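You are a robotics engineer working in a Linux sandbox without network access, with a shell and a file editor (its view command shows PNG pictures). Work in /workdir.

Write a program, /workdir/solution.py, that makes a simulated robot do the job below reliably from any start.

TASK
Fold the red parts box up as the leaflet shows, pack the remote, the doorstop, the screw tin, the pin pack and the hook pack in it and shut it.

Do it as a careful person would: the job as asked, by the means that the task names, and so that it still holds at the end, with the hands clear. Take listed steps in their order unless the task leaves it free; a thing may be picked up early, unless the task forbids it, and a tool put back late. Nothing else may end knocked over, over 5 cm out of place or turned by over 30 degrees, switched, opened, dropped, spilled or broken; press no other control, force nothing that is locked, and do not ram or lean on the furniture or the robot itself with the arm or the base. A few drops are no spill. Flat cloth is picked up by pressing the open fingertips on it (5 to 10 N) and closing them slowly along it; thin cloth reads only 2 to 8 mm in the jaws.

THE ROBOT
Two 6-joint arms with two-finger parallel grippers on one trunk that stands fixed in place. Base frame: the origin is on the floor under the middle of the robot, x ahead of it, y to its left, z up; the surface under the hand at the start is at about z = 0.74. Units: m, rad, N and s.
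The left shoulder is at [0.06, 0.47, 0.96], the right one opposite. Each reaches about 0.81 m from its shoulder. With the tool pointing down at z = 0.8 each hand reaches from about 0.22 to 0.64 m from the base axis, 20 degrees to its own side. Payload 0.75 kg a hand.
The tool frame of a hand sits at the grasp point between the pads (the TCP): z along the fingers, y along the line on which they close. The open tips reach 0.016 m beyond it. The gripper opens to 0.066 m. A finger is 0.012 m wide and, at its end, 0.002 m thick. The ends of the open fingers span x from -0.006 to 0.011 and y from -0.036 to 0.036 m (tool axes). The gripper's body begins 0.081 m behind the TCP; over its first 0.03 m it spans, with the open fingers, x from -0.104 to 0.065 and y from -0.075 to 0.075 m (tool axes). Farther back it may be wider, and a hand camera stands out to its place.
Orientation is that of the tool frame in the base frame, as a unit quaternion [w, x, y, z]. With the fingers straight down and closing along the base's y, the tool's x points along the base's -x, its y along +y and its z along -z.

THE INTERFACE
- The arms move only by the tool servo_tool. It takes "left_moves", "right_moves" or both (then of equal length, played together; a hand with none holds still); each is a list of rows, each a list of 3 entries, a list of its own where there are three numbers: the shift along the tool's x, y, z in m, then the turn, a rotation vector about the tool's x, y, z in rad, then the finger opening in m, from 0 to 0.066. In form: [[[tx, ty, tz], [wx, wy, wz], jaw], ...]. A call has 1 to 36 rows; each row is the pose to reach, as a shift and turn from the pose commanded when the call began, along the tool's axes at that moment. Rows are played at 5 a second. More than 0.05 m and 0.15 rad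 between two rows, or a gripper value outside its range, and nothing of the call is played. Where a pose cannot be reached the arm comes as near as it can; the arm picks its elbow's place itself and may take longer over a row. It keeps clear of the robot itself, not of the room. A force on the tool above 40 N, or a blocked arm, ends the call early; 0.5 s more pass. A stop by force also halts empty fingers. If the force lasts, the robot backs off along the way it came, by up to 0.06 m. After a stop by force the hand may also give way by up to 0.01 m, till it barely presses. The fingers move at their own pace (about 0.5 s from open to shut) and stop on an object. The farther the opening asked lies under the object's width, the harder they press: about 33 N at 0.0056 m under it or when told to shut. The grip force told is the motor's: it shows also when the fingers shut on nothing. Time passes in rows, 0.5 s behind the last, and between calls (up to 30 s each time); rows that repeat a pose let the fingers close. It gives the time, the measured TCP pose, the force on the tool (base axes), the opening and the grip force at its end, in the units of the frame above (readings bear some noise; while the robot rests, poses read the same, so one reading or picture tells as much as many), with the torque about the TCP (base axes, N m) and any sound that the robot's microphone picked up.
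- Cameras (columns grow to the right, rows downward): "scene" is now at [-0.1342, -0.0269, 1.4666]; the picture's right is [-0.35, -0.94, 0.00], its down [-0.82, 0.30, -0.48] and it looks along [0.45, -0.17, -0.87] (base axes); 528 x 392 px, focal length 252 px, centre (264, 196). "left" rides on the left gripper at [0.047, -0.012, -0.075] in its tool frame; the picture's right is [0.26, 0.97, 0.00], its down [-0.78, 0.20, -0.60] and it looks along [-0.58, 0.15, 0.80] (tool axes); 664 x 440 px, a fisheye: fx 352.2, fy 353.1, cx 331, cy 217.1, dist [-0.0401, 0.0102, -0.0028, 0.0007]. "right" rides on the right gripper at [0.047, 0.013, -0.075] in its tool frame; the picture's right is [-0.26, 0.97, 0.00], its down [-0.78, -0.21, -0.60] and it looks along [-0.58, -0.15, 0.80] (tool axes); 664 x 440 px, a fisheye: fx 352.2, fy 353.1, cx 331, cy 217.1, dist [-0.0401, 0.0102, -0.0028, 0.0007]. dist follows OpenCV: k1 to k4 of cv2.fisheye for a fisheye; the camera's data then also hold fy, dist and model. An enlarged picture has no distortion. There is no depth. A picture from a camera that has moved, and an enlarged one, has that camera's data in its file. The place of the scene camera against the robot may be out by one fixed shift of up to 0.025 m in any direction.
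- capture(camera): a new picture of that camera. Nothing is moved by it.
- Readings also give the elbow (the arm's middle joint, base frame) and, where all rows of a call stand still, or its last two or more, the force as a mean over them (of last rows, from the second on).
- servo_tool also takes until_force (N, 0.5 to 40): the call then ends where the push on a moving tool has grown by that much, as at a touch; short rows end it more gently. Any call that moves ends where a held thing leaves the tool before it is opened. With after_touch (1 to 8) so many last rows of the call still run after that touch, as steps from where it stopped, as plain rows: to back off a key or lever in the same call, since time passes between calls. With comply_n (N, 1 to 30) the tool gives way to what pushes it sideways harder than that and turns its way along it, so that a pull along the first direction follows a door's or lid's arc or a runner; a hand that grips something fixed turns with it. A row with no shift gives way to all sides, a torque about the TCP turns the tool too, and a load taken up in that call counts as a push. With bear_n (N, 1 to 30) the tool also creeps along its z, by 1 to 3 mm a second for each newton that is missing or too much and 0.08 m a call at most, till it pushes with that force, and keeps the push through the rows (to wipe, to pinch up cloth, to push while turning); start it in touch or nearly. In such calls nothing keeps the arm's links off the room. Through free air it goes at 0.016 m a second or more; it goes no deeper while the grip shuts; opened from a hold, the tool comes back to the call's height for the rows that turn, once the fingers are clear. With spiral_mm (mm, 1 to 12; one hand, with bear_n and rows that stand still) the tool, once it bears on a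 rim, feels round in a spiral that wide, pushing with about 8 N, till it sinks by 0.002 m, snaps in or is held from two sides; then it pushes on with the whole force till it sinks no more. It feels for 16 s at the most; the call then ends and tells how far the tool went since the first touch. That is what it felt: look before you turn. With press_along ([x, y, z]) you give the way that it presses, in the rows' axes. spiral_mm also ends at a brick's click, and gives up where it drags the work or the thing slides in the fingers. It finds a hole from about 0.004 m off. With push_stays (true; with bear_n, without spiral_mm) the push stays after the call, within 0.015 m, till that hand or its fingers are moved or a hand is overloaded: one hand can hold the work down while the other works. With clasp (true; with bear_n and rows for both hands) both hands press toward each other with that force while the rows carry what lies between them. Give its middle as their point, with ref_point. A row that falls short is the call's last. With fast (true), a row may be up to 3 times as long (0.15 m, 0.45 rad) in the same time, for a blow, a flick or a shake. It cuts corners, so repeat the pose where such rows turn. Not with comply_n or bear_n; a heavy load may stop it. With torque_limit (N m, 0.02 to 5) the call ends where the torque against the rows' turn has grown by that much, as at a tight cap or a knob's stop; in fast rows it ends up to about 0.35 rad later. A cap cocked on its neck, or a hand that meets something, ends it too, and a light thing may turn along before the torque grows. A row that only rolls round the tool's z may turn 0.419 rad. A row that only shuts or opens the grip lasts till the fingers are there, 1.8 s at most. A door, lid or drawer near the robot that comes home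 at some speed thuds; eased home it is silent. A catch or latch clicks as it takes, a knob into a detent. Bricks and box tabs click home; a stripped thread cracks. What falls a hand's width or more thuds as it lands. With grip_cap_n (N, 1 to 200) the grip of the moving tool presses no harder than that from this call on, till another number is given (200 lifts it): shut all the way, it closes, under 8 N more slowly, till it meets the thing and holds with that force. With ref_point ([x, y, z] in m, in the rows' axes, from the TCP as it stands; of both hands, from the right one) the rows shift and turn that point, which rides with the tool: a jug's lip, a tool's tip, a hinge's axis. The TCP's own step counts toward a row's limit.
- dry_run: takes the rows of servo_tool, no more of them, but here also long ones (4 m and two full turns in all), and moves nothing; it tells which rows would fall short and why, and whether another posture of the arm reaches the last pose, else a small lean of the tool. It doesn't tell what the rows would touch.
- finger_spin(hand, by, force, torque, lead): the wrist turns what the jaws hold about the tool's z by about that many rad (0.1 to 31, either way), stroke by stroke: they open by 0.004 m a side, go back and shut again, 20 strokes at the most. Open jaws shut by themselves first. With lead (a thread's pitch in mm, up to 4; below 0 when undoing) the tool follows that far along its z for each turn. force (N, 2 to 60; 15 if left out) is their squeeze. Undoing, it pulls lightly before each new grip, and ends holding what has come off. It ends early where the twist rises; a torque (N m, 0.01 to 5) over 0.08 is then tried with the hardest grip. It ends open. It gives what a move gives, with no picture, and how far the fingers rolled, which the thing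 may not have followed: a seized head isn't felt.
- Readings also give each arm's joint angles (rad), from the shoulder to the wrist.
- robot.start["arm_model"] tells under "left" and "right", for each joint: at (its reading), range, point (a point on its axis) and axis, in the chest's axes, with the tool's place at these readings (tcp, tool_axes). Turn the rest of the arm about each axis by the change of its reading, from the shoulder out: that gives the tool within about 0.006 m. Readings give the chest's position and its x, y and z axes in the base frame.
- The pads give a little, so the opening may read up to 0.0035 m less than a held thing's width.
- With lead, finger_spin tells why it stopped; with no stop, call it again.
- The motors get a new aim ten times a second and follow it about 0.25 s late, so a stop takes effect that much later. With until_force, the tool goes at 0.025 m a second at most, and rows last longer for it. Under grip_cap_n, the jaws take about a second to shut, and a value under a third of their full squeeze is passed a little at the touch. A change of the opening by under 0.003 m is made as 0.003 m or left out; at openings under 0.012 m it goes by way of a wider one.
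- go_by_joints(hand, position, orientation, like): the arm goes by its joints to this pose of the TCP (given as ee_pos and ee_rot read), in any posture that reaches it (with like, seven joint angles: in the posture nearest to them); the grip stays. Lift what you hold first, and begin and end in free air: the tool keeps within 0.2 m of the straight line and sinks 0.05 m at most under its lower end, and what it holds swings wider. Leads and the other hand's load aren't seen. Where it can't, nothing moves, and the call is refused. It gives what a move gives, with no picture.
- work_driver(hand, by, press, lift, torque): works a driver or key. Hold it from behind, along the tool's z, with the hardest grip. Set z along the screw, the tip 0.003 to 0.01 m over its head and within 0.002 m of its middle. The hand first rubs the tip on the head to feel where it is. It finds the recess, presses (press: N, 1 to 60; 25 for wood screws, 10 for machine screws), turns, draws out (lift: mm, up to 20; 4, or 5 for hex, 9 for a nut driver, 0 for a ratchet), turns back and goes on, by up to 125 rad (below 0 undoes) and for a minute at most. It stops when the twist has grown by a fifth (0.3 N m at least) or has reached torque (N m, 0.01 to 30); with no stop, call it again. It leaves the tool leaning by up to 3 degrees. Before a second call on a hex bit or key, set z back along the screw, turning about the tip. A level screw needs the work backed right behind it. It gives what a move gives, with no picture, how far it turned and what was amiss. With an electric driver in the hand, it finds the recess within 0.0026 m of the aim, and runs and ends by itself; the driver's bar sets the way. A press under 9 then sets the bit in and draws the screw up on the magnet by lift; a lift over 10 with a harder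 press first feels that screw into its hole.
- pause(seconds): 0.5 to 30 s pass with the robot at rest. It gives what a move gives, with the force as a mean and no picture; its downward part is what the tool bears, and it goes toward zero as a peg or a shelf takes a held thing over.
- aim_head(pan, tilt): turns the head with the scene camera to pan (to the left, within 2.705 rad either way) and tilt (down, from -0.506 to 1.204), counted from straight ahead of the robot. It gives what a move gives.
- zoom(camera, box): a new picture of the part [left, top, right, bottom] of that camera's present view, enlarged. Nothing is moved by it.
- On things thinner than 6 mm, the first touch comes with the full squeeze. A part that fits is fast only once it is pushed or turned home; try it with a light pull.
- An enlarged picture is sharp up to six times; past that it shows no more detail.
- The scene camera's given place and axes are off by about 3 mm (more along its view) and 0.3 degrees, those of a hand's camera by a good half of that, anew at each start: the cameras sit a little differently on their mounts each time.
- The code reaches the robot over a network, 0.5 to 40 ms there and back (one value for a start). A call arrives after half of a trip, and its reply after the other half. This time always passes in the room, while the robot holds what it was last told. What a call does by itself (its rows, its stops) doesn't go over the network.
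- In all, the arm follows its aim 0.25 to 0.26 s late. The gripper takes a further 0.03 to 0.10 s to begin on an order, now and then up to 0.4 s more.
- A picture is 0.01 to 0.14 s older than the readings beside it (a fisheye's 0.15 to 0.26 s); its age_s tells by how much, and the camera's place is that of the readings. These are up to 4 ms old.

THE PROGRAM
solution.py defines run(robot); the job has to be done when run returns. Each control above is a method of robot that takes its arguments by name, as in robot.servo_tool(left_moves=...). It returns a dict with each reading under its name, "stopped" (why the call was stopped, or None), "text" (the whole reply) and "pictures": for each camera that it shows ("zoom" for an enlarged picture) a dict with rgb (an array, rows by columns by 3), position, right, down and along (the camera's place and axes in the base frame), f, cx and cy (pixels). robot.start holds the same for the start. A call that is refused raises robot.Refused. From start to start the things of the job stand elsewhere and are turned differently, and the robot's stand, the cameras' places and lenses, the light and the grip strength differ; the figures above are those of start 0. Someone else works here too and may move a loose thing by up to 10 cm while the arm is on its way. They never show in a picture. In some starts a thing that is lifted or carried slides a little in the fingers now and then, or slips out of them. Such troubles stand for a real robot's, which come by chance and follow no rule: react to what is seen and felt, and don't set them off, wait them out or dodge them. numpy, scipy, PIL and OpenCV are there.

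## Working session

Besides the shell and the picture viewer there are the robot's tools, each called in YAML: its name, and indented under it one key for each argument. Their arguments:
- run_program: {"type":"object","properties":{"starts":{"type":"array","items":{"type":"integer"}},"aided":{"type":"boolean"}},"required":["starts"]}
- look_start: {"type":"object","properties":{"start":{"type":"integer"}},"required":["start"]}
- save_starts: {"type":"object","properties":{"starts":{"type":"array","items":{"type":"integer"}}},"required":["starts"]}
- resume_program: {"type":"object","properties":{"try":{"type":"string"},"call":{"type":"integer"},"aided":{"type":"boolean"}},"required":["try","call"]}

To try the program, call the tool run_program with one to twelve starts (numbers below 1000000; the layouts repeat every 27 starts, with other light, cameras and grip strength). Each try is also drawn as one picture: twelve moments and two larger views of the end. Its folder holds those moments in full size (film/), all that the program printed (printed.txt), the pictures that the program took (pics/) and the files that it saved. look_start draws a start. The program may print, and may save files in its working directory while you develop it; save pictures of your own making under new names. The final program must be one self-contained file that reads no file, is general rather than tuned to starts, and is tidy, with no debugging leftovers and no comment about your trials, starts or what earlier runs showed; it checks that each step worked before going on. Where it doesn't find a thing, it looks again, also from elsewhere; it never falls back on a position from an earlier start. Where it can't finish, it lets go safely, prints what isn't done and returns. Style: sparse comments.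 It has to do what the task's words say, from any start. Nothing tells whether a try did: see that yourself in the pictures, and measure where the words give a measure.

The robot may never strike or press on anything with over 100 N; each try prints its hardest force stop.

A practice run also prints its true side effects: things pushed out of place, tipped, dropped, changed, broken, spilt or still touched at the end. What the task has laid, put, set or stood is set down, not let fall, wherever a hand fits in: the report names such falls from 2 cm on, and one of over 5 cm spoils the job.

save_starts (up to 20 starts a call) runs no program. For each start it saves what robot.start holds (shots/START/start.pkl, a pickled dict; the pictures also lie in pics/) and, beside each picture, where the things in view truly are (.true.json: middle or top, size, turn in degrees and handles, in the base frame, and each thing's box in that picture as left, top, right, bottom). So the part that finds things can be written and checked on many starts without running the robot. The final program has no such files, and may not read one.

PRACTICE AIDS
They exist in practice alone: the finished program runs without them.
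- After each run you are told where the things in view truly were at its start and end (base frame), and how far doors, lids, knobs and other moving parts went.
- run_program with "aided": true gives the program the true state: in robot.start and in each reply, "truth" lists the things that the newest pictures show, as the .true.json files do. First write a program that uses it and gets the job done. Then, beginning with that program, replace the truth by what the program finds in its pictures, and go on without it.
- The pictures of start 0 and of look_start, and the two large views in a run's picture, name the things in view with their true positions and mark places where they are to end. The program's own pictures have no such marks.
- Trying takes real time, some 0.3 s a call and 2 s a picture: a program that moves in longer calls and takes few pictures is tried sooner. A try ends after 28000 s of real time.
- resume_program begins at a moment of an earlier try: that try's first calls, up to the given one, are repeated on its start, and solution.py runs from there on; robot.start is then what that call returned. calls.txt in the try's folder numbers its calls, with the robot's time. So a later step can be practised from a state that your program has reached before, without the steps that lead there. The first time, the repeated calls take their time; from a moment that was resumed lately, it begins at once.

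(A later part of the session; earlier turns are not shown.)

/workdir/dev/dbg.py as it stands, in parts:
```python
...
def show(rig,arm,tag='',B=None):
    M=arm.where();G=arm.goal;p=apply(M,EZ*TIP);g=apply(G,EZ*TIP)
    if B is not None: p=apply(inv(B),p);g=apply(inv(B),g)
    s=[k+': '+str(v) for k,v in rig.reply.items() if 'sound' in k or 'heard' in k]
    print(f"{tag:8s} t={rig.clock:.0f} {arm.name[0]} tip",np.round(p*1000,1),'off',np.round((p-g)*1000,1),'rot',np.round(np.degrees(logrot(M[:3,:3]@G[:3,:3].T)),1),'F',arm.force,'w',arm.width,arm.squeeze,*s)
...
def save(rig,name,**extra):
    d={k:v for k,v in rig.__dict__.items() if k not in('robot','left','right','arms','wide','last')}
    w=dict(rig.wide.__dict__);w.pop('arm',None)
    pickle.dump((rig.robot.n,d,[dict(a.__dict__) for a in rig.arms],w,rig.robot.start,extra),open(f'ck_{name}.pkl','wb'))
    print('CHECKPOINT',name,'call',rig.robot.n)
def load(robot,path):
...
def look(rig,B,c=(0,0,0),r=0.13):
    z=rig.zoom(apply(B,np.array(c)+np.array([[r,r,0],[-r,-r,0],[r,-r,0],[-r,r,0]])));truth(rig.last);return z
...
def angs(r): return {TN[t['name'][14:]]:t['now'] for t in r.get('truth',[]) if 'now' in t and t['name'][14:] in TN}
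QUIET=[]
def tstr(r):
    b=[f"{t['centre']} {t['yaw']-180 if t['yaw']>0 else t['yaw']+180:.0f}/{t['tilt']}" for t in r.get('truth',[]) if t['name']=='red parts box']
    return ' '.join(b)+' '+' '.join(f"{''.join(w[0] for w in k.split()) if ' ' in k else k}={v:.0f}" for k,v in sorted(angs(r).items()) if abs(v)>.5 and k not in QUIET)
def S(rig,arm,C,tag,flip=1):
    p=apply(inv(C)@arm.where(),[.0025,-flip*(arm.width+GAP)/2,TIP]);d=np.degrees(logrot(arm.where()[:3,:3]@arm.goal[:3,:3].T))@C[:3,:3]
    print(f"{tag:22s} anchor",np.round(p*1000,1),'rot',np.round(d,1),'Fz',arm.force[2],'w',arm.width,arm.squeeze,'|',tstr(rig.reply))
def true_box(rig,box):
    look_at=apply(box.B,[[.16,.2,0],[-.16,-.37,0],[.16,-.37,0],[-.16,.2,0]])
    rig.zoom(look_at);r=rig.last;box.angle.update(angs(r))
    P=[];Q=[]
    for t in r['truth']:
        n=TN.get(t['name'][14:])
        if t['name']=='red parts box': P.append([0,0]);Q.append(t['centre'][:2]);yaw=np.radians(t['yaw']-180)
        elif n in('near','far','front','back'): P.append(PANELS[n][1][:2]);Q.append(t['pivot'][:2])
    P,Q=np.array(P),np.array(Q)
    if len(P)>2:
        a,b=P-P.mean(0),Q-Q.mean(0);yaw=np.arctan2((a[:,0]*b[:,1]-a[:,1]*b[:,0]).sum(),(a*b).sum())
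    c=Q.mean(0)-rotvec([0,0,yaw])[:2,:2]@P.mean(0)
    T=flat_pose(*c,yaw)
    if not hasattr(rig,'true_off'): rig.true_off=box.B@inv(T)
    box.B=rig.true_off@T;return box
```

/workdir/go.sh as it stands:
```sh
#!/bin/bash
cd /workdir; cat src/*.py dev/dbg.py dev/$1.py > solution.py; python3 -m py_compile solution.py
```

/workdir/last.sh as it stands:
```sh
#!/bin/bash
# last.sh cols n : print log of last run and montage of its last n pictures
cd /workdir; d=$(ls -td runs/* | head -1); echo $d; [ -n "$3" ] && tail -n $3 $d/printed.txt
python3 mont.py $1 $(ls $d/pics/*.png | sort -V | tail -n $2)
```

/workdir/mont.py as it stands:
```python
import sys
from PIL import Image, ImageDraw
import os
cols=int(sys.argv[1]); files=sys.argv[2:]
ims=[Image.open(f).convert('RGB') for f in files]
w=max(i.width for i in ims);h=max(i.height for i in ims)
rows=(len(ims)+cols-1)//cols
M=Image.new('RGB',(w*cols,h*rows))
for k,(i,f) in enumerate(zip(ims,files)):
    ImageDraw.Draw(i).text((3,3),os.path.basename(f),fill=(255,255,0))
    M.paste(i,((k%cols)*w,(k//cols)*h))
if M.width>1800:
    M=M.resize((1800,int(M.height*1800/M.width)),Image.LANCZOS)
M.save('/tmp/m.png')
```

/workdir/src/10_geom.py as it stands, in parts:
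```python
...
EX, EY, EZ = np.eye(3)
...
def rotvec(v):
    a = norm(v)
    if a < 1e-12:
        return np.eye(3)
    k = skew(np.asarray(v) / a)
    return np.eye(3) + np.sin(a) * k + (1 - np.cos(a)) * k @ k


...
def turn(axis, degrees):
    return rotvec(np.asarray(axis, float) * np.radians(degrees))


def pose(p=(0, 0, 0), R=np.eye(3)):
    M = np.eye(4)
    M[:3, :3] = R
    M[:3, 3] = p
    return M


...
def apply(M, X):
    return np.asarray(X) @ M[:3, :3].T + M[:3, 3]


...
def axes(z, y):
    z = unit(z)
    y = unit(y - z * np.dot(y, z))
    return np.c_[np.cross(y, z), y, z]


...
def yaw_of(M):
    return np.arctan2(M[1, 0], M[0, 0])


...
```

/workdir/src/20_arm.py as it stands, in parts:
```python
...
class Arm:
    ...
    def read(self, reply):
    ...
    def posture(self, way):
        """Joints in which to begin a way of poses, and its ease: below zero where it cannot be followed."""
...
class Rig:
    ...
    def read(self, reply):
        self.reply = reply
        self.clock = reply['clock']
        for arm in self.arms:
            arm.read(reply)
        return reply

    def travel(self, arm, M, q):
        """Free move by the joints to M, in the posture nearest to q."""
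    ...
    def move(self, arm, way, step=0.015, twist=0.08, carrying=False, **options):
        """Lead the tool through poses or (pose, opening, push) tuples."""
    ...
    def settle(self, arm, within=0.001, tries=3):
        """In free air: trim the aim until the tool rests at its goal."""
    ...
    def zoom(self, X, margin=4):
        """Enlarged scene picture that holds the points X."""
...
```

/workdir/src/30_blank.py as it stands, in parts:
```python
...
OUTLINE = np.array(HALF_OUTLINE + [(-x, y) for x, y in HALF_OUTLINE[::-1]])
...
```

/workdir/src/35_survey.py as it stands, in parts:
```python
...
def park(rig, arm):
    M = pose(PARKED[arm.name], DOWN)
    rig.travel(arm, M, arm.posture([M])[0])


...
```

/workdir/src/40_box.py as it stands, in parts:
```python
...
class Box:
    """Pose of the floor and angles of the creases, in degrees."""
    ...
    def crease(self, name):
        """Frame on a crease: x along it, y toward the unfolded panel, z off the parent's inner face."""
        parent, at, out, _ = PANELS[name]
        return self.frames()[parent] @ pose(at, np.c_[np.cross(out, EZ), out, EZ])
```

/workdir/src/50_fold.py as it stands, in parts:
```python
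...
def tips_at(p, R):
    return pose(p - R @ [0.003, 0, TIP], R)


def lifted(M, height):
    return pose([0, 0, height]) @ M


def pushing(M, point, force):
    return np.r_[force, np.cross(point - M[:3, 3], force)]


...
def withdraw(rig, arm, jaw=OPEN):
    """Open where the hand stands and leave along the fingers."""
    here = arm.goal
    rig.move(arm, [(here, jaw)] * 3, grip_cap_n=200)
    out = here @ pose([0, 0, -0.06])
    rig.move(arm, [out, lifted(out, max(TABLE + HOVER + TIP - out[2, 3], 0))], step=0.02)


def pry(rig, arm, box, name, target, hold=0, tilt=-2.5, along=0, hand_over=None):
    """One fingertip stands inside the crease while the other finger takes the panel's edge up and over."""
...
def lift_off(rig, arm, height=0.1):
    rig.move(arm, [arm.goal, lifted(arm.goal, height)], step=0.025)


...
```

```bash
cd /workdir && head -24 runs/047_start4/printed.txt | cut -c1-240; ./last.sh 2 2
```

```text
light                  anchor [ 2.  -8.6 21.9] rot [-0.2 -0.2 -0. ] Fz 11.3 w 0.0087 9.0 | [0.396, -0.159, 0.741] 0/0 far=88 front=90 inner=120 near=88 top=60
CHECKPOINT moved call 336
10 0.23768500751561206
over     t=641 l tip [-65.2  -0.9  64.3] off [-0.2  0.2  0.9] rot [-0.1 -0.2  0. ] F [ 1.5 -1.7  3.6] w 0.0025 0.1
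5        t=643 l tip [-65.8   0.3  57.4] off [-0.8  1.3 -0.1] rot [0.3 0.1 0.1] F [-1.9  3.4 10.8] w 0.0022 0.0
[0.396, -0.159, 0.741] 0/0 far=88 front=90 inner=119 near=88 top=60
12       t=646 l tip [-66.    0.3  57.3] off [-1.   1.3 -0.2] rot [0.3 0.  0.1] F [-2.4  4.8 17.1] w 0.002 0.0
[0.396, -0.159, 0.741] 0/0 far=88 front=90 inner=119 near=88 top=61
20       t=648 l tip [-66.6   0.3  57. ] off [-1.6  1.3 -0.5] rot [0.3 0.1 0. ] F [ 1.9 -6.2 23.5] w 0.0014 0.0
[0.396, -0.159, 0.742] 0/0 far=88 front=90 inner=117 near=88 top=62
26       t=650 l tip [-66.7  -0.   56.2] off [-1.7  1.  -1.3] rot [0.2 0.  0.2] F [ 3.  -5.4 28.1] w 0.0011 0.0
[0.396, -0.159, 0.742] 0/0 far=88 front=90 inner=111 near=88 top=69
31       t=652 l tip [-67.    0.4  55.5] off [-2.   1.4 -2. ] rot [0.3 0.1 0.2] F [ 2.2 -6.7 30.4] w 0.0008 0.1
[0.396, -0.159, 0.742] 0/0 back=-1 far=89 front=90 inner=103 near=89 top=78
NOTE 344 heard: click, click ['heard']
36       t=654 l tip [-67.5   1.5  55.1] off [-2.5  2.5 -2.4] rot [0.6 0.2 0.2] F [ 0.6 -1.2 35.3] w 0.0003 0.1 heard: click, click
[0.395, -0.159, 0.743] 0/1 back=-1 far=89 front=90 inner=100 near=89 top=81
   TRUTH box [0.395, -0.159, 0.743] yaw 180.0 tilt 1; right front ear=90; inner wall=100; front wall=90; wall top=81; left side=89; right side=89; left back ear=89; right back ear=90; back wall=-1
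open                   anchor [ -1.3 -20.1  11.7] rot [-0.8  0.2 -0. ] Fz -4.9 w 0.03 0.1 | [0.395, -0.159, 0.744] 0/2 back=-2 far=89 front=90 inner=97 lid=-1 near=89 nfe=90 top=83
open                   anchor [ -1.8 -38.4  12.2] rot [-0.9  0.3 -0. ] Fz -5.1 w 0.0661 0.1 | [0.395, -0.159, 0.744] 0/2 back=-2 far=89 front=90 inner=97 lid=-1 near=89 nfe=90 top=83
   TRUTH box [0.395, -0.159, 0.744] yaw 180.0 tilt 2; right front ear=90; inner wall=97; front wall=90; wall top=83; left side=89; right side=89; left back ear=89; right back ear=90; back wall=-2; lid=-1
runs/047_start4
```

View /tmp/m.png

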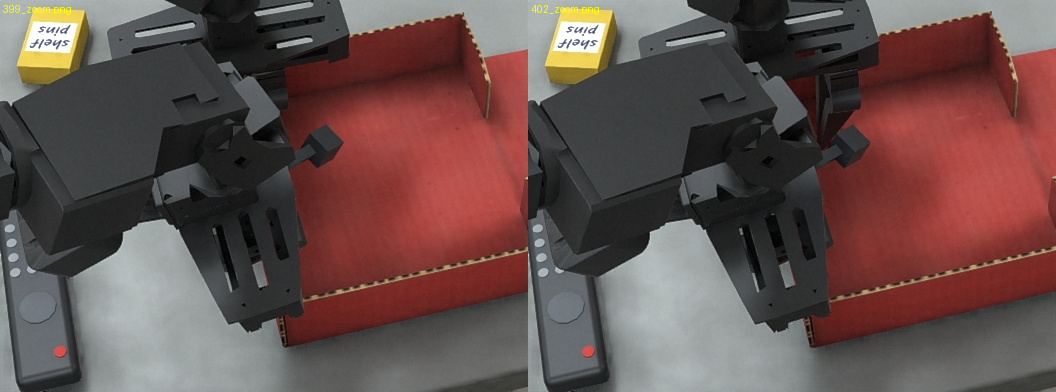

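```bash
cd /workdir && python3 - <<'E'
s=open('dev/dbg.py').read()
s=s.replace("""    rig.zoom(look_at);r=rig.last;box.angle.update(angs(r))
""","""    if lid: rig.zoom(apply(box.B,[[.14,-.2,0],[-.14,-.37,0],[.14,-.37,0],[-.14,-.2,0]]));box.angle.update(angs(rig.last))
    rig.zoom(look_at);r=rig.last;box.angle.update(angs(r))
""").replace("def true_box(rig,box):","def true_box(rig,box,lid=False):")
s+='''def astr(box): return f"{np.round(box.B[:2,3],3)} {np.degrees(yaw_of(box.B)):.1f} "+' '.join(f"{k}={v:.0f}" for k,v in box.angle.items() if abs(v)>.5 and k not in QUIET)
'''
open('dev/dbg.py','w').write(s)
E
cat > dev/e22.py <<'E'
def raise_wall(rig,box,name,final,enough,hold=4,first=115):
    for k in range(6):
        b=box.angle[name]
        if b>=enough: break
        pry(rig,rig.right,box,name,final if b>45 else first,hold*(b>45),tilt=(-2.5,-2,-3)[k%3])
        true_box(rig,box,True);print(astr(box))
def run(robot):
    rig,x=load(robot,'/workdir/runs/047_start4/ck_moved.pkl');L,R=rig.arms;box=Box(x['B']);true_box(rig,box);flip=x['flip']
    QUIET.extend(['near back ear','far back ear','near front ear','far front ear','near','far'])
    C=box.crease('front')@pose([0.05,0,0]);C0=box.crease('front')
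    p=apply(C0,[-0.065,-0.006,0.058])
    Rm=C0[:3,:3]@turn(EX,-10)@turn(EY,-12)@axes(-EZ,EX)
    way=max([[tips_at(p+EZ*rise,Rm@turn(EZ,s)) for rise in (0.04,-0.03,0)] for s in (0,180)],key=lambda w:-w[0][1,0])
    rig.travel(L,way[0],L.posture(way)[0])
    rig.move(L,[(lifted(way[2],.006),0.003)]*3,grip_cap_n=200);rig.settle(L)
    rig.move(L,[(way[2],0.003,pushing(way[2],p,-20*EZ))]*3);show(rig,L,'20',C0);print(tstr(rig.reply))
    M=R.goal
    rig.move(R,[lifted(M,-.014)],step=.002);S(rig,R,C,'slid',flip)
    if not rig.reply.get('heard'):
        rig.move(L,[(way[2],0.003,pushing(way[2],p,-27*EZ))]*3);show(rig,L,'27',C0);print(tstr(rig.reply))
    lift_off(rig,L);park(rig,L);withdraw(rig,R,0.03)
    true_box(rig,box,True);print(astr(box))
    save(rig,'locked',B=box.B)
    QUIET.extend(['front','top','inner'])
    raise_wall(rig,box,'flap',175,97)
    save(rig,'flap',B=box.B)
    raise_wall(rig,box,'far wing',155,88)
    save(rig,'farwing',B=box.B)
    raise_wall(rig,box,'near wing',155,88)
    save(rig,'wings',B=box.B)
    look(rig,box.B,(0,-.1,0),.26)
E
./go.sh e22
```

```text
(no output)
```

resume_program:
  try: "047_start4"
  call: 336
  aided: true

```text
start 4: the program ran to its end; ended at 998 s after 239 calls; force stops 0; side effects: none; picture: runs/048_start4/film.png
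truly, at the start (base frame, m): red parts box middle [0.404, -0.175, 0.741], turned 174.0 degrees; remote middle [0.368, 0.081, 0.749], turned 91.0 degrees; red parts box inside top [0.404, -0.177, 0.743], turned 174.0 degrees; doorstop middle [0.33, 0.168, 0.751], turned -145.0 degrees; screw tin middle [0.478, 0.163, 0.75], turned -118.0 degrees; pin pack middle [0.584, 0.048, 0.75], turned 72.0 degrees; hook pack middle [0.697, 0.181, 0.75], turned 92.0 degrees; red parts box right side middle [0.277, -0.162, 0.741], turned to 0.0 degrees (shut 90.0, open 0.0); red parts box right front ear middle [0.289, -0.045, 0.741], turned to -0.0 degrees (shut 90.0, open 0.0); red parts box front wall middle [0.416, -0.057, 0.741], turned to -0.0 degrees (shut 90.0, open 0.0); red parts box right back ear middle [0.265, -0.279, 0.741], turned to 0.0 degrees (shut 90.0, open 0.0); red parts box back wall middle [0.393, -0.293, 0.741], turned to -0.0 degrees (shut 90.0, open 0.0); red parts box wall top middle [0.419, -0.027, 0.741], turned to -0.0 degrees (shut 90.0, open 0.0); red parts box inner wall middle [0.422, 0.002, 0.741], turned to -0.0 degrees (shut 90.0, open 0.0); red parts box left side middle [0.532, -0.188, 0.741], turned to 0.0 degrees (shut 90.0, open 0.0); red parts box left front ear middle [0.544, -0.071, 0.741], turned to -0.0 degrees (shut 90.0, open 0.0)
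truly, at the end (base frame, m): red parts box middle [0.37, -0.12, 0.742], turned 174.0 degrees; remote middle [0.368, 0.081, 0.749], turned 91.0 degrees; red parts box inside top [0.37, -0.122, 0.743], turned 174.0 degrees; doorstop middle [0.33, 0.168, 0.751], turned -145.0 degrees; screw tin middle [0.478, 0.163, 0.75], turned -118.0 degrees; pin pack middle [0.584, 0.048, 0.75], turned 72.0 degrees; hook pack middle [0.697, 0.181, 0.75], turned 92.0 degrees; red parts box right lid wing middle [0.227, -0.34, 0.742], turned to 0.3 degrees (shut 90.0, open 0.0); red parts box lid flap middle [0.335, -0.431, 0.763], turned to 102.7 degrees (shut 90.0, open 0.0); red parts box lid middle [0.344, -0.35, 0.741], turned to 0.0 degrees (shut 90.0, open 0.0); red parts box right back ear middle [0.288, -0.2, 0.769], turned to 89.4 degrees (shut 90.0, open 0.0); red parts box back wall middle [0.357, -0.238, 0.742], turned to -0.0 degrees (shut 90.0, open 0.0); red parts box left lid wing middle [0.438, -0.364, 0.762], turned to 95.0 degrees (shut 90.0, open 0.0); red parts box left back ear middle [0.432, -0.216, 0.769], turned to 88.7 degrees (shut 90.0, open 0.0); red parts box right side middle [0.268, -0.109, 0.768], turned to 88.8 degrees (shut 90.0, open 0.0); tension knob middle [0.33, 0.43, 0.752], turned 90.0 degrees
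truly, parts that move: red parts box right side turns from 90 (shut) to 0 (open) degrees: 0 at the start, 0 to 88.8 on the way, 88.8 at the end; red parts box right front ear turns from 90 (shut) to 0 (open) degrees: -0 at the start, -0 to 89.6 on the way, 89.6 at the end; red parts box front wall turns from 90 (shut) to 0 (open) degrees: -0 at the start, -0 to 90.5 on the way, 89.6 at the end; red parts box right back ear turns from 90 (shut) to 0 (open) degrees: 0 at the start, 0 to 89.8 on the way, 89.4 at the end; red parts box back wall turns from 90 (shut) to 0 (open) degrees: -0 at the start, -0.1 to -0 on the way, -0 at the end; red parts box wall top turns from 90 (shut) to 0 (open) degrees: -0 at the start, -0 to 80.3 on the way, 78.5 at the end; red parts box inner wall turns from 90 (shut) to 0 (open) degrees: -0 at the start, -0 to 120.9 on the way, 100.7 at the end; red parts box left side turns from 90 (shut) to 0 (open) degrees: 0 at the start, 0 to 88.8 on the way, 88.7 at the end
      anchor [ 2.9 -5.9 56.3] rot [-1.6  0.5  0.8] Fz 1.5 w 0.0339 0.0 | [0.37, -0.12, 0.742] -6/0 fw=95 flap=103
left                   anchor [  8.3  -8.4 181.7] rot [-0.2 -0.7  0.5] Fz -6.0 w 0.0658 0.1 | [0.37, -0.12, 0.742] -6/0 fw=95 flap=103
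[ 0.365 -0.121] -6.1 flap=103 far wing=95
NOTE 550 right hand out of reach, approached as far as the arm can: row 4 (row 4: the arm would meet the robot's body; short by 0.018 m and 0.0 rad) []
NOTE 551 right hand out of reach, approached as far as the arm can: row 1 (row 1: the arm would meet the robot's body; short by 0.016 m and 0.035 rad) []
NOTE 554 right hand out of reach, approached as far as the arm can: row 1 (row 1: the arm would meet the robot's body; short by 0.004 m and 0.0 rad) []
touch                  anchor [ -0.1 -14.8  61.2] rot [1.1 0.3 0.4] Fz 0.6 w 0.0658 0.0 | [0.37, -0.12, 0.742] -6/0 fw=95 flap=103
pinch -2.0 0 0.0602    anchor [-0.2 -3.7 60.3] rot [1.3 0.4 0.2] Fz 2.9 w 0.037 0.1 | [0.37, -0.12, 0.742] -6/0 fw=95 flap=103
want 40/36/0.0427      anchor [ 2.8 -5.4 55.1] rot [-1.7  0.5  0.7] Fz 1.8 w 0.0339 0.1 | [0.37, -0.12, 0.742] -6/0 fw=95 flap=103
left                   anchor [  6.7  -7.4 180.7] rot [-0.6 -0.8  0.6] Fz -5.5 w 0.0658 0.0 | [0.37, -0.12, 0.742] -6/0 fw=95 flap=103
[ 0.365 -0.121] -6.1 flap=103 far wing=95
NOTE 563 right hand out of reach, approached as far as the arm can: row 4 (row 4: the arm would meet the robot's body; short by 0.018 m and 0.0 rad) []
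NOTE 564 right hand out of reach, approached as far as the arm can: row 1 (row 1: the arm would meet the robot's body; short by 0.016 m and 0.035 rad) []
NOTE 567 right hand out of reach, approached as far as the arm can: row 1 (row 1: the arm would meet the robot's body; short by 0.004 m and 0.0 rad) []
touch                  anchor [ -0.6 -15.3  62.2] rot [1.6 0.3 0.4] Fz 4.3 w 0.0658 0.1 | [0.37, -0.12, 0.742] -6/0 fw=95 flap=103
pinch -3.0 0 0.0605    anchor [-0.5 -4.  59.6] rot [2.  0.6 0.1] Fz 2.2 w 0.0381 0.0 | [0.37, -0.12, 0.742] -6/0 fw=95 flap=103
want 41/36/0.0425      anchor [ 2.9 -7.2 55.4] rot [-1.4  0.5  0.4] Fz 1.9 w 0.035 0.0 | [0.37, -0.12, 0.742] -6/0 fw=95 flap=103
left                   anchor [  7.4  -9.3 181.7] rot [ 0.1 -0.6  0.2] Fz -6.1 w 0.0661 0.2 | [0.37, -0.12, 0.742] -6/0 fw=95 flap=103
[ 0.365 -0.121] -6.1 flap=103 far wing=95
CHECKPOINT wings call 574
   TRUTH box [0.37, -0.12, 0.742] yaw 174.0 tilt 0; lid flap=103; right back ear=89; left lid wing=95; left back ear=89; right side=89
```

```bash
cd /workdir && cat runs/048_start4/printed.txt | cut -c1-170 | head -90; ./last.sh 2 2
```

```text
20       t=645 l tip [-67.6  -1.5  57.1] off [-2.6  1.5 -0.3] rot [0.4 0.6 0.3] F [-0.2  1.5 23.7] w 0.0017 0.0
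[0.396, -0.159, 0.741] 0/0 front=90 inner=116 top=63
slid                   anchor [ 2.5 -8.3 15.5] rot [-0.  -0.5 -0.1] Fz 9.5 w 0.009 6.8 | [0.396, -0.159, 0.742] 0/0 front=90 inner=113 top=66
NOTE 345 heard: click, click ['heard']
27       t=648 l tip [-68.   -1.9  55.4] off [-3.   1.1 -2.1] rot [0.2 0.5 0.2] F [  5.5 -13.9  31. ] w 0.0011 0.1 heard: click, click
[0.396, -0.159, 0.742] 0/0 front=90 inner=100 top=80
NOTE 346 left hand out of reach, approached as far as the arm can: row 6 (row 6: the arm would meet the other arm; short by 0.008 m and 0.0 rad) []
[ 0.392 -0.159] 0.4 front=90 top=78 inner=101
CHECKPOINT locked call 351
touch                  anchor [ -3.3 -19.9   1.7] rot [-0.1  0.2  0.4] Fz 21.9 w 0.0661 0.0 | [0.397, -0.159, 0.742] 0/0 
pinch -2.5 0 0.0602    anchor [ -3.2 -16.9   1.5] rot [0.  0.3 0.3] Fz 20.5 w 0.0619 12.4 | [0.397, -0.16, 0.742] 0/0 
want 55/36/0.0551      anchor [  0.1 -19.    1.3] rot [-0.9  0.1  0.3] Fz 24.2 w 0.0459 0.0 | [0.397, -0.159, 0.742] 0/0 
left                   anchor [ -2.7 -17.5 121.9] rot [0.  0.5 0.2] Fz -6.7 w 0.065 0.0 | [0.398, -0.157, 0.742] 0/0 
[ 0.393 -0.157] 0.1 
touch                  anchor [ -0.2 -19.3   1.1] rot [-0.  -0.1  0.4] Fz 22.9 w 0.0644 0.1 | [0.398, -0.157, 0.742] 0/0 
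pinch -2.0 0 0.0602    anchor [ -0.1 -19.4   1.1] rot [ 0.1 -0.1  0.4] Fz 23.4 w 0.0624 12.1 | [0.398, -0.157, 0.742] 0/0 
want 55/36/0.0543      anchor [  0.6 -20.8   1.1] rot [-0.7  0.1  0.5] Fz 22.1 w 0.044 0.0 | [0.398, -0.158, 0.742] 0/0 
left                   anchor [ -2.  -17.8 119.6] rot [ 0.2 -0.   0.1] Fz -6.4 w 0.0652 0.1 | [0.399, -0.157, 0.742] 0/0 
[ 0.394 -0.158] 0.1 
touch                  anchor [  1.5 -17.6   1.8] rot [-0.  -0.3  0.3] Fz 26.3 w 0.0655 1.2 | [0.399, -0.157, 0.742] 0/0 
pinch -3.0 0 0.0605    anchor [  1.4 -10.    1. ] rot [ 0.1 -0.2  0. ] Fz 26.0 w 0.0549 9.5 | [0.399, -0.159, 0.742] 0/0 
want 50/36/0.0501      anchor [ 2.6 -7.3  1. ] rot [-0.4 -0.7 -0.1] Fz 19.9 w 0.0409 0.2 | [0.402, -0.155, 0.742] -1/0 flap=1
left                   anchor [ -2.7  -9.1 119.5] rot [ 0.2 -0.   0. ] Fz -7.1 w 0.0655 0.1 | [0.402, -0.151, 0.742] -1/0 flap=1
[ 0.398 -0.151] -0.9 flap=1
touch                  anchor [  0.8 -19.4   0.9] rot [-0.1 -0.3 -0.1] Fz 25.1 w 0.0655 0.4 | [0.402, -0.151, 0.742] -1/0 flap=1
pinch -2.5 1 0.0605    anchor [  0.9 -18.5   1.1] rot [-0.1 -0.3 -0.1] Fz 26.5 w 0.0624 12.1 | [0.402, -0.152, 0.742] -1/0 flap=1
want 56/36/0.0549      anchor [  1.1 -14.1   1.1] rot [-0.4 -0.1 -0.8] Fz 22.9 w 0.0496 5.2 | [0.403, -0.149, 0.742] -1/0 flap=46
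pinch -1.0 23 0.0576   anchor [  0.3 -20.3   0.9] rot [-0.  -0.   0.6] Fz 24.4 w 0.051 7.6 | [0.402, -0.143, 0.742] -1/0 flap=18
want 79/36/0.0445      anchor [  0.9 -18.2   1. ] rot [-0.   0.  -0.5] Fz 24.6 w 0.0434 7.4 | [0.402, -0.142, 0.742] -1/0 flap=61
pinch -1.0 30 0.0547   anchor [  0.4 -21.2   0.9] rot [-0.1 -0.1  0.5] Fz 26.4 w 0.0442 5.2 | [0.402, -0.138, 0.742] -1/0 flap=28
want 115/40/0.0212     anchor [  0.3 -19.8   0.9] rot [-0.6 -0.1  0. ] Fz 25.9 w 0.0171 0.0 | [0.402, -0.139, 0.742] -1/0 flap=107
left                   anchor [ -2.1 -20.4 120.9] rot [-0.1  0.  -0. ] Fz -5.7 w 0.0507 0.1 | [0.402, -0.134, 0.742] -1/0 flap=57
[ 0.397 -0.135] -0.9 flap=57
touch                  anchor [  2.6 -36.2   0.9] rot [-0.1 -0.4  0.2] Fz 28.7 w 0.0655 0.1 | [0.402, -0.134, 0.742] -1/0 flap=57
want 160/40/0.0109     anchor [  2.2 -35.8   1.1] rot [-0.3 -0.5 -0.2] Fz 28.7 w 0.0101 3.8 | [0.402, -0.134, 0.742] -1/0 flap=164
left                   anchor [ -0.4 -35.7 120.9] rot [ 0.2 -0.  -0.2] Fz -5.9 w 0.0619 0.2 | [0.404, -0.13, 0.742] -1/0 flap=96
[ 0.399 -0.131] -0.9 flap=96
touch                  anchor [ -2.7 -50.2   1.1] rot [0.3 0.1 0.3] Fz 18.1 w 0.0644 0.1 | [0.404, -0.13, 0.741] -1/0 flap=96
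want 175/7/0.0169      anchor [ -1.8 -50.9   3.5] rot [-0.   0.3  0.6] Fz 12.7 w 0.0162 2.0 | [0.403, -0.13, 0.742] -1/0 flap=172
left                   anchor [ -3.8 -50.1 123.9] rot [ 0.2  0.6 -0.3] Fz -6.1 w 0.0596 0.0 | [0.403, -0.13, 0.742] -1/0 flap=103
[ 0.399 -0.131] -0.9 flap=103
CHECKPOINT flap call 429
touch                  anchor [ -0.6 -16.9   1.3] rot [-0.2 -0.   0. ] Fz 25.5 w 0.0647 0.1 | [0.403, -0.13, 0.742] -1/0 flap=103
pinch -2.5 0 0.0601    anchor [ -0.5 -15.7   1.4] rot [ 0.4 -0.   0. ] Fz 15.3 w 0.0591 12.4 | [0.404, -0.13, 0.742] -1/0 fw=1 flap=103
want 52/36/0.0524      anchor [  0.1 -17.4   1.5] rot [-1.3  0.1  0. ] Fz 14.9 w 0.0417 0.1 | [0.397, -0.13, 0.742] -2/0 fw=19 flap=103
NOTE 438 right hand out of reach, approached as far as the arm can: row 4 (row 4: the arm can't take that pose from this posture; short by 0.003 m and 0.035 rad) []
left                   anchor [  0.4 -97.6 110.8] rot [34.6  0.8  0.3] Fz -4.9 w 0.0661 0.0 | [0.394, -0.129, 0.742] -2/0 fw=19 flap=103
[ 0.39  -0.129] -2.3 flap=103 far wing=19
touch                  anchor [ -0.3 -20.8   1.3] rot [-0.3  0.2 -0. ] Fz 26.6 w 0.0661 0.0 | [0.394, -0.129, 0.742] -2/0 fw=19 flap=103
pinch -1.0 19 0.0590   anchor [ -0.1 -21.    1.5] rot [0.1 0.2 0. ] Fz 15.2 w 0.0599 8.1 | [0.394, -0.129, 0.742] -2/0 fw=20 flap=103
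want 74/36/0.0475      anchor [ -0.2 -20.6   1.8] rot [-0.6  0.7 -0.4] Fz 13.0 w 0.0417 5.8 | [0.385, -0.127, 0.742] -3/0 fw=60 flap=103
pinch -1.0 30 0.0547   anchor [ -1.2 -22.4   1.5] rot [-0.9 -0.1  0.4] Fz 21.6 w 0.0482 3.4 | [0.383, -0.127, 0.742] -4/0 fw=34 flap=103
NOTE 450 right hand out of reach, approached as far as the arm can: row 9 (row 9: the arm can't take that pose from this posture; short by 0.005 m and 0.035 rad) []
want 115/40/0.0210     anchor [ -0.9 -22.7   1.5] rot [-12.    0.7  -1.1] Fz 9.2 w 0.037 0.1 | [0.383, -0.127, 0.742] -4/0 fw=66 flap=103
left                   anchor [ -5.5  21.6 129.9] rot [-7.7  1.2  0.1] Fz -6.1 w 0.0507 0.0 | [0.381, -0.13, 0.742] -1/0 fw=37 flap=103
[ 0.376 -0.13 ] -1.2 flap=103 far wing=37
touch                  anchor [  0.3 -27.2   1.2] rot [-0.2 -0.   0. ] Fz 25.6 w 0.0658 0.7 | [0.381, -0.13, 0.742] -1/0 fw=37 flap=103
pinch -1.0 37 0.0576   anchor [  0.1 -27.    1.3] rot [-0.4 -0.1  0. ] Fz 18.3 w 0.0518 4.1 | [0.381, -0.13, 0.742] -1/0 fw=50 flap=103
NOTE 462 right hand out of reach, approached as far as the arm can: row 9 (row 9: the arm can't take that pose from this posture; short by 0.005 m and 0.035 rad) []
want 115/40/0.0261     anchor [  0.6 -27.7   1.6] rot [-11.8   0.5  -0.8] Fz 8.3 w 0.042 0.1 | [0.381, -0.13, 0.742] -1/0 fw=90 flap=103
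NOTE 463 right hand out of reach, approached as far as the arm can: row 6 (row 6: the arm can't take that pose from this posture; short by 0.003 m and 0.052 rad) []
left                   anchor [ -3.2 -65.4 132.1] rot [24.8  2.  -0.5] Fz -3.2 w 0.0574 0.1 | [0.375, -0.124, 0.742] -4/0 fw=43 flap=103
[ 0.37  -0.125] -3.9 flap=103 far wing=43
touch                  anchor [ -0.1 -29.9   1.2] rot [-0.5  0.3 -0.1] Fz 24.9 w 0.0641 0.0 | [0.375, -0.124, 0.742] -4/0 fw=43 flap=103
pinch -1.0 43 0.0571   anchor [ -0.3 -29.8   1.5] rot [-0.5  0.2 -0.1] Fz 19.3 w 0.0507 2.7 | [0.375, -0.124, 0.742] -4/0 fw=54 flap=103
NOTE 474 right hand out of reach, approached as far as the arm can: row 8 (row 8: the arm can't take that pose from this posture; short by 0.003 m and 0.035 rad) []
want 115/40/0.0287     anchor [  0.1 -30.6   1.5] rot [-16.    0.3  -0.5] Fz 8.8 w 0.0451 0.1 | [0.375, -0.124, 0.742] -4/0 fw=85 flap=103
left                   anchor [ -7.2  22.7 124.7] rot [-11.3   1.7  -0.1] Fz -6.7 w 0.0599 0.1 | [0.37, -0.12, 0.742] -6/0 fw=33 flap=103
[ 0.365 -0.121] -6.1 flap=103 far wing=33
touch                  anchor [ -0.  -26.3   1.1] rot [-0.4  0.   0.2] Fz 23.7 w 0.0658 0.0 | [0.37, -0.12, 0.742] -6/0 fw=33 flap=103
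pinch -1.0 33 0.0579   anchor [ -0.  -26.2   1.1] rot [-0.7 -0.1  0.1] Fz 20.4 w 0.0515 5.1 | [0.37, -0.12, 0.742] -6/0 fw=48 flap=103
want 115/40/0.0247     anchor [ -0.4 -26.8   0.9] rot [-1.   0.1  0.2] Fz 24.7 w 0.0221 0.1 | [0.37, -0.12, 0.742] -6/0 fw=122 flap=103
left                   anchor [ -0.8 -23.3 120.5] rot [-0.1  0.3  0. ] Fz -5.7 w 0.0554 0.2 | [0.37, -0.12, 0.742] -6/0 fw=65 flap=103
[ 0.365 -0.121] -6.1 flap=103 far wing=65
touch                  anchor [ -0.1 -44.8   1.1] rot [-0.4  0.1 -0.1] Fz 25.7 w 0.0661 0.0 | [0.37, -0.12, 0.742] -6/0 fw=65 flap=103
want 155/40/0.0162     anchor [ -0.3 -45.1   0.9] rot [-1.2 -0.   0.4] Fz 26.7 w 0.014 0.0 | [0.37, -0.12, 0.742] -6/0 fw=163 flap=103
left                   anchor [ -0.8 -41.  121.1] rot [-0.3 -0.1  0.1] Fz -6.4 w 0.065 0.1 | [0.37, -0.12, 0.742] -6/0 fw=95 flap=103
[ 0.365 -0.121] -6.1 flap=103 far wing=95
CHECKPOINT farwing call 496
NOTE 498 right hand out of reach, approached as far as the arm can: row 4 (row 4: the arm would meet the robot's body; short by 0.015 m and 0.0 rad) []
NOTE 499 right hand out of reach, approached as far as the arm can: row 1 (row 1: the arm would meet the robot's body; short by 0.016 m and 0.035 rad) []
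NOTE 502 right hand out of reach, approached as far as the arm can: row 1 (row 1: the arm would meet the robot's body; short by 0.004 m and 0.0 rad) []
touch                  anchor [  0.2 -15.9  59.4] rot [1.6 0.5 0.4] Fz 4.1 w 0.065 0.0 | [0.37, -0.12, 0.742] -6/0 fw=95 flap=103
pinch -2.5 0 0.0601    anchor [ 0.5 -4.7 57.6] rot [1.6 0.6 0.1] Fz 1.2 w 0.0372 0.1 | [0.37, -0.12, 0.742] -6/0 fw=95 flap=103
want 40/36/0.0426      anchor [ 3.3 -6.7 52.4] rot [-1.8  0.5  0.6] Fz 2.3 w 0.0342 0.2 | [0.37, -0.12, 0.742] -6/0 fw=95 flap=103
left                   anchor [  7.2  -8.1 179.2] rot [-0.4 -0.8  0.3] Fz -5.9 w 0.0661 0.1 | [0.37, -0.12, 0.742] -6/0 fw=95 flap=103
[ 0.365 -0.121] -6.1 flap=103 far wing=95
NOTE 511 right hand out of reach, approached as far as the arm can: row 4 (row 4: the arm would meet the robot's body; short by 0.017 m and 0.0 rad) []
NOTE 512 right hand out of reach, approached as far as the arm can: row 1 (row 1: the arm would meet the robot's body; short by 0.016 m and 0.035 rad) []
NOTE 515 right hand out of reach, approached as far as the arm can: row 1 (row 1: the arm would meet the robot's body; short by 0.004 m and 0.0 rad) []
runs/048_start4
```

View /tmp/m.png

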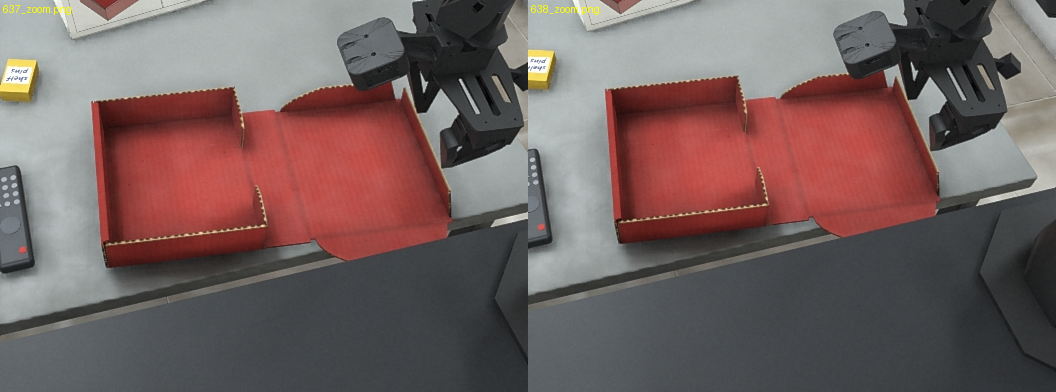

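```bash
cd /workdir && cat > dev/lay.py <<'E'
import json,glob,pickle,numpy as np,cv2
exec(open('src/10_geom.py').read());exec(open('src/20_arm.py').read());exec(open('src/30_blank.py').read())
tiles=[];ALL={}
for s in range(20):
    T={}
    for f in sorted(glob.glob(f'shots/{s}/**/*.true.json',recursive=True)):
        d=json.load(open(f));d=d if isinstance(d,list) else d['things']
        for t in d: T[t['name']]=t
    ALL[s]=T
    im=np.full((300,400,3),235,np.uint8);k=330
    px=lambda p:np.round(np.c_[(0.5-p[:,1])*k,(0.95-p[:,0])*k]).astype(np.int32)
    for y in np.arange(-.6,.5,.1): cv2.line(im,*map(tuple,px(np.array([[.1,y],[.9,y]]))),(200,200,200) if abs(y)>.01 else (0,0,0))
    for x in np.arange(.2,.9,.1): cv2.line(im,*map(tuple,px(np.array([[x,-.7],[x,.5]]))),(200,200,200))
    for n,t in T.items():
        if 'size' not in t or 'inside' in n: continue
        c=np.array(t['centre'][:2]);R=rotvec([0,0,np.radians(t.get('yaw',0))])[:2,:2]
        if n=='red parts box': P=OUTLINE@(-R).T+c;col=(80,80,220)
        else:
            P=(np.array([[1,1],[1,-1],[-1,-1],[-1,1]])*np.array(t['size'][:2])/2)@R.T+c
            col={'remote':(40,40,40),'doorstop':(0,140,255),'screw tin':(255,255,255),'pin pack':(0,220,220),'hook pack':(0,150,0)}.get(n,(220,150,150))
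        cv2.fillPoly(im,[px(P)],col);cv2.polylines(im,[px(P)],True,(0,0,0))
    cv2.putText(im,str(s),(5,20),0,.7,(0,0,0),2);tiles.append(im[20:270])
cv2.imwrite('/tmp/m.png',np.vstack([np.hstack(tiles[i:i+4]) for i in range(0,20,4)]))
pickle.dump(ALL,open('dev/all_truth.pkl','wb'))
print({n:t.get('size') for T in ALL.values() for n,t in T.items() if 'size' in t})
for s,T in ALL.items(): print(s,[n for n in ('remote','doorstop','screw tin','pin pack','hook pack','box leaflet','red parts box') if n not in T])
E
python3 dev/lay.py
```

```text
{'red parts box': [0.203, 0.183, 0.003], 'remote': [0.04, 0.14, 0.019], 'red parts box inside': [0.176, 0.146], 'doorstop': [0.09, 0.036, 0.022], 'screw tin': [0.05, 0.05, 0.021], 'pin pack': [0.04, 0.06, 0.02], 'hook pack': [0.042, 0.066, 0.021], 'top hub': [0.054, 0.054, 0.032], 'new brake': [0.054, 0.054, 0.032], 'narrow film roll': [0.058, 0.058, 0.1], 'tension knob': [0.044, 0.044, 0.024], 'film dispenser stand': [0.136, 0.136, 0.153]}
0 ['box leaflet']
1 ['box leaflet']
2 ['box leaflet']
3 ['box leaflet']
4 ['box leaflet']
5 ['box leaflet']
6 ['box leaflet']
7 ['box leaflet']
8 ['box leaflet']
9 ['box leaflet']
10 ['box leaflet']
11 ['box leaflet']
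12 ['box leaflet']
13 ['box leaflet']
14 ['box leaflet']
15 ['box leaflet']
16 ['box leaflet']
17 ['box leaflet']
18 ['box leaflet']
19 ['box leaflet']
```

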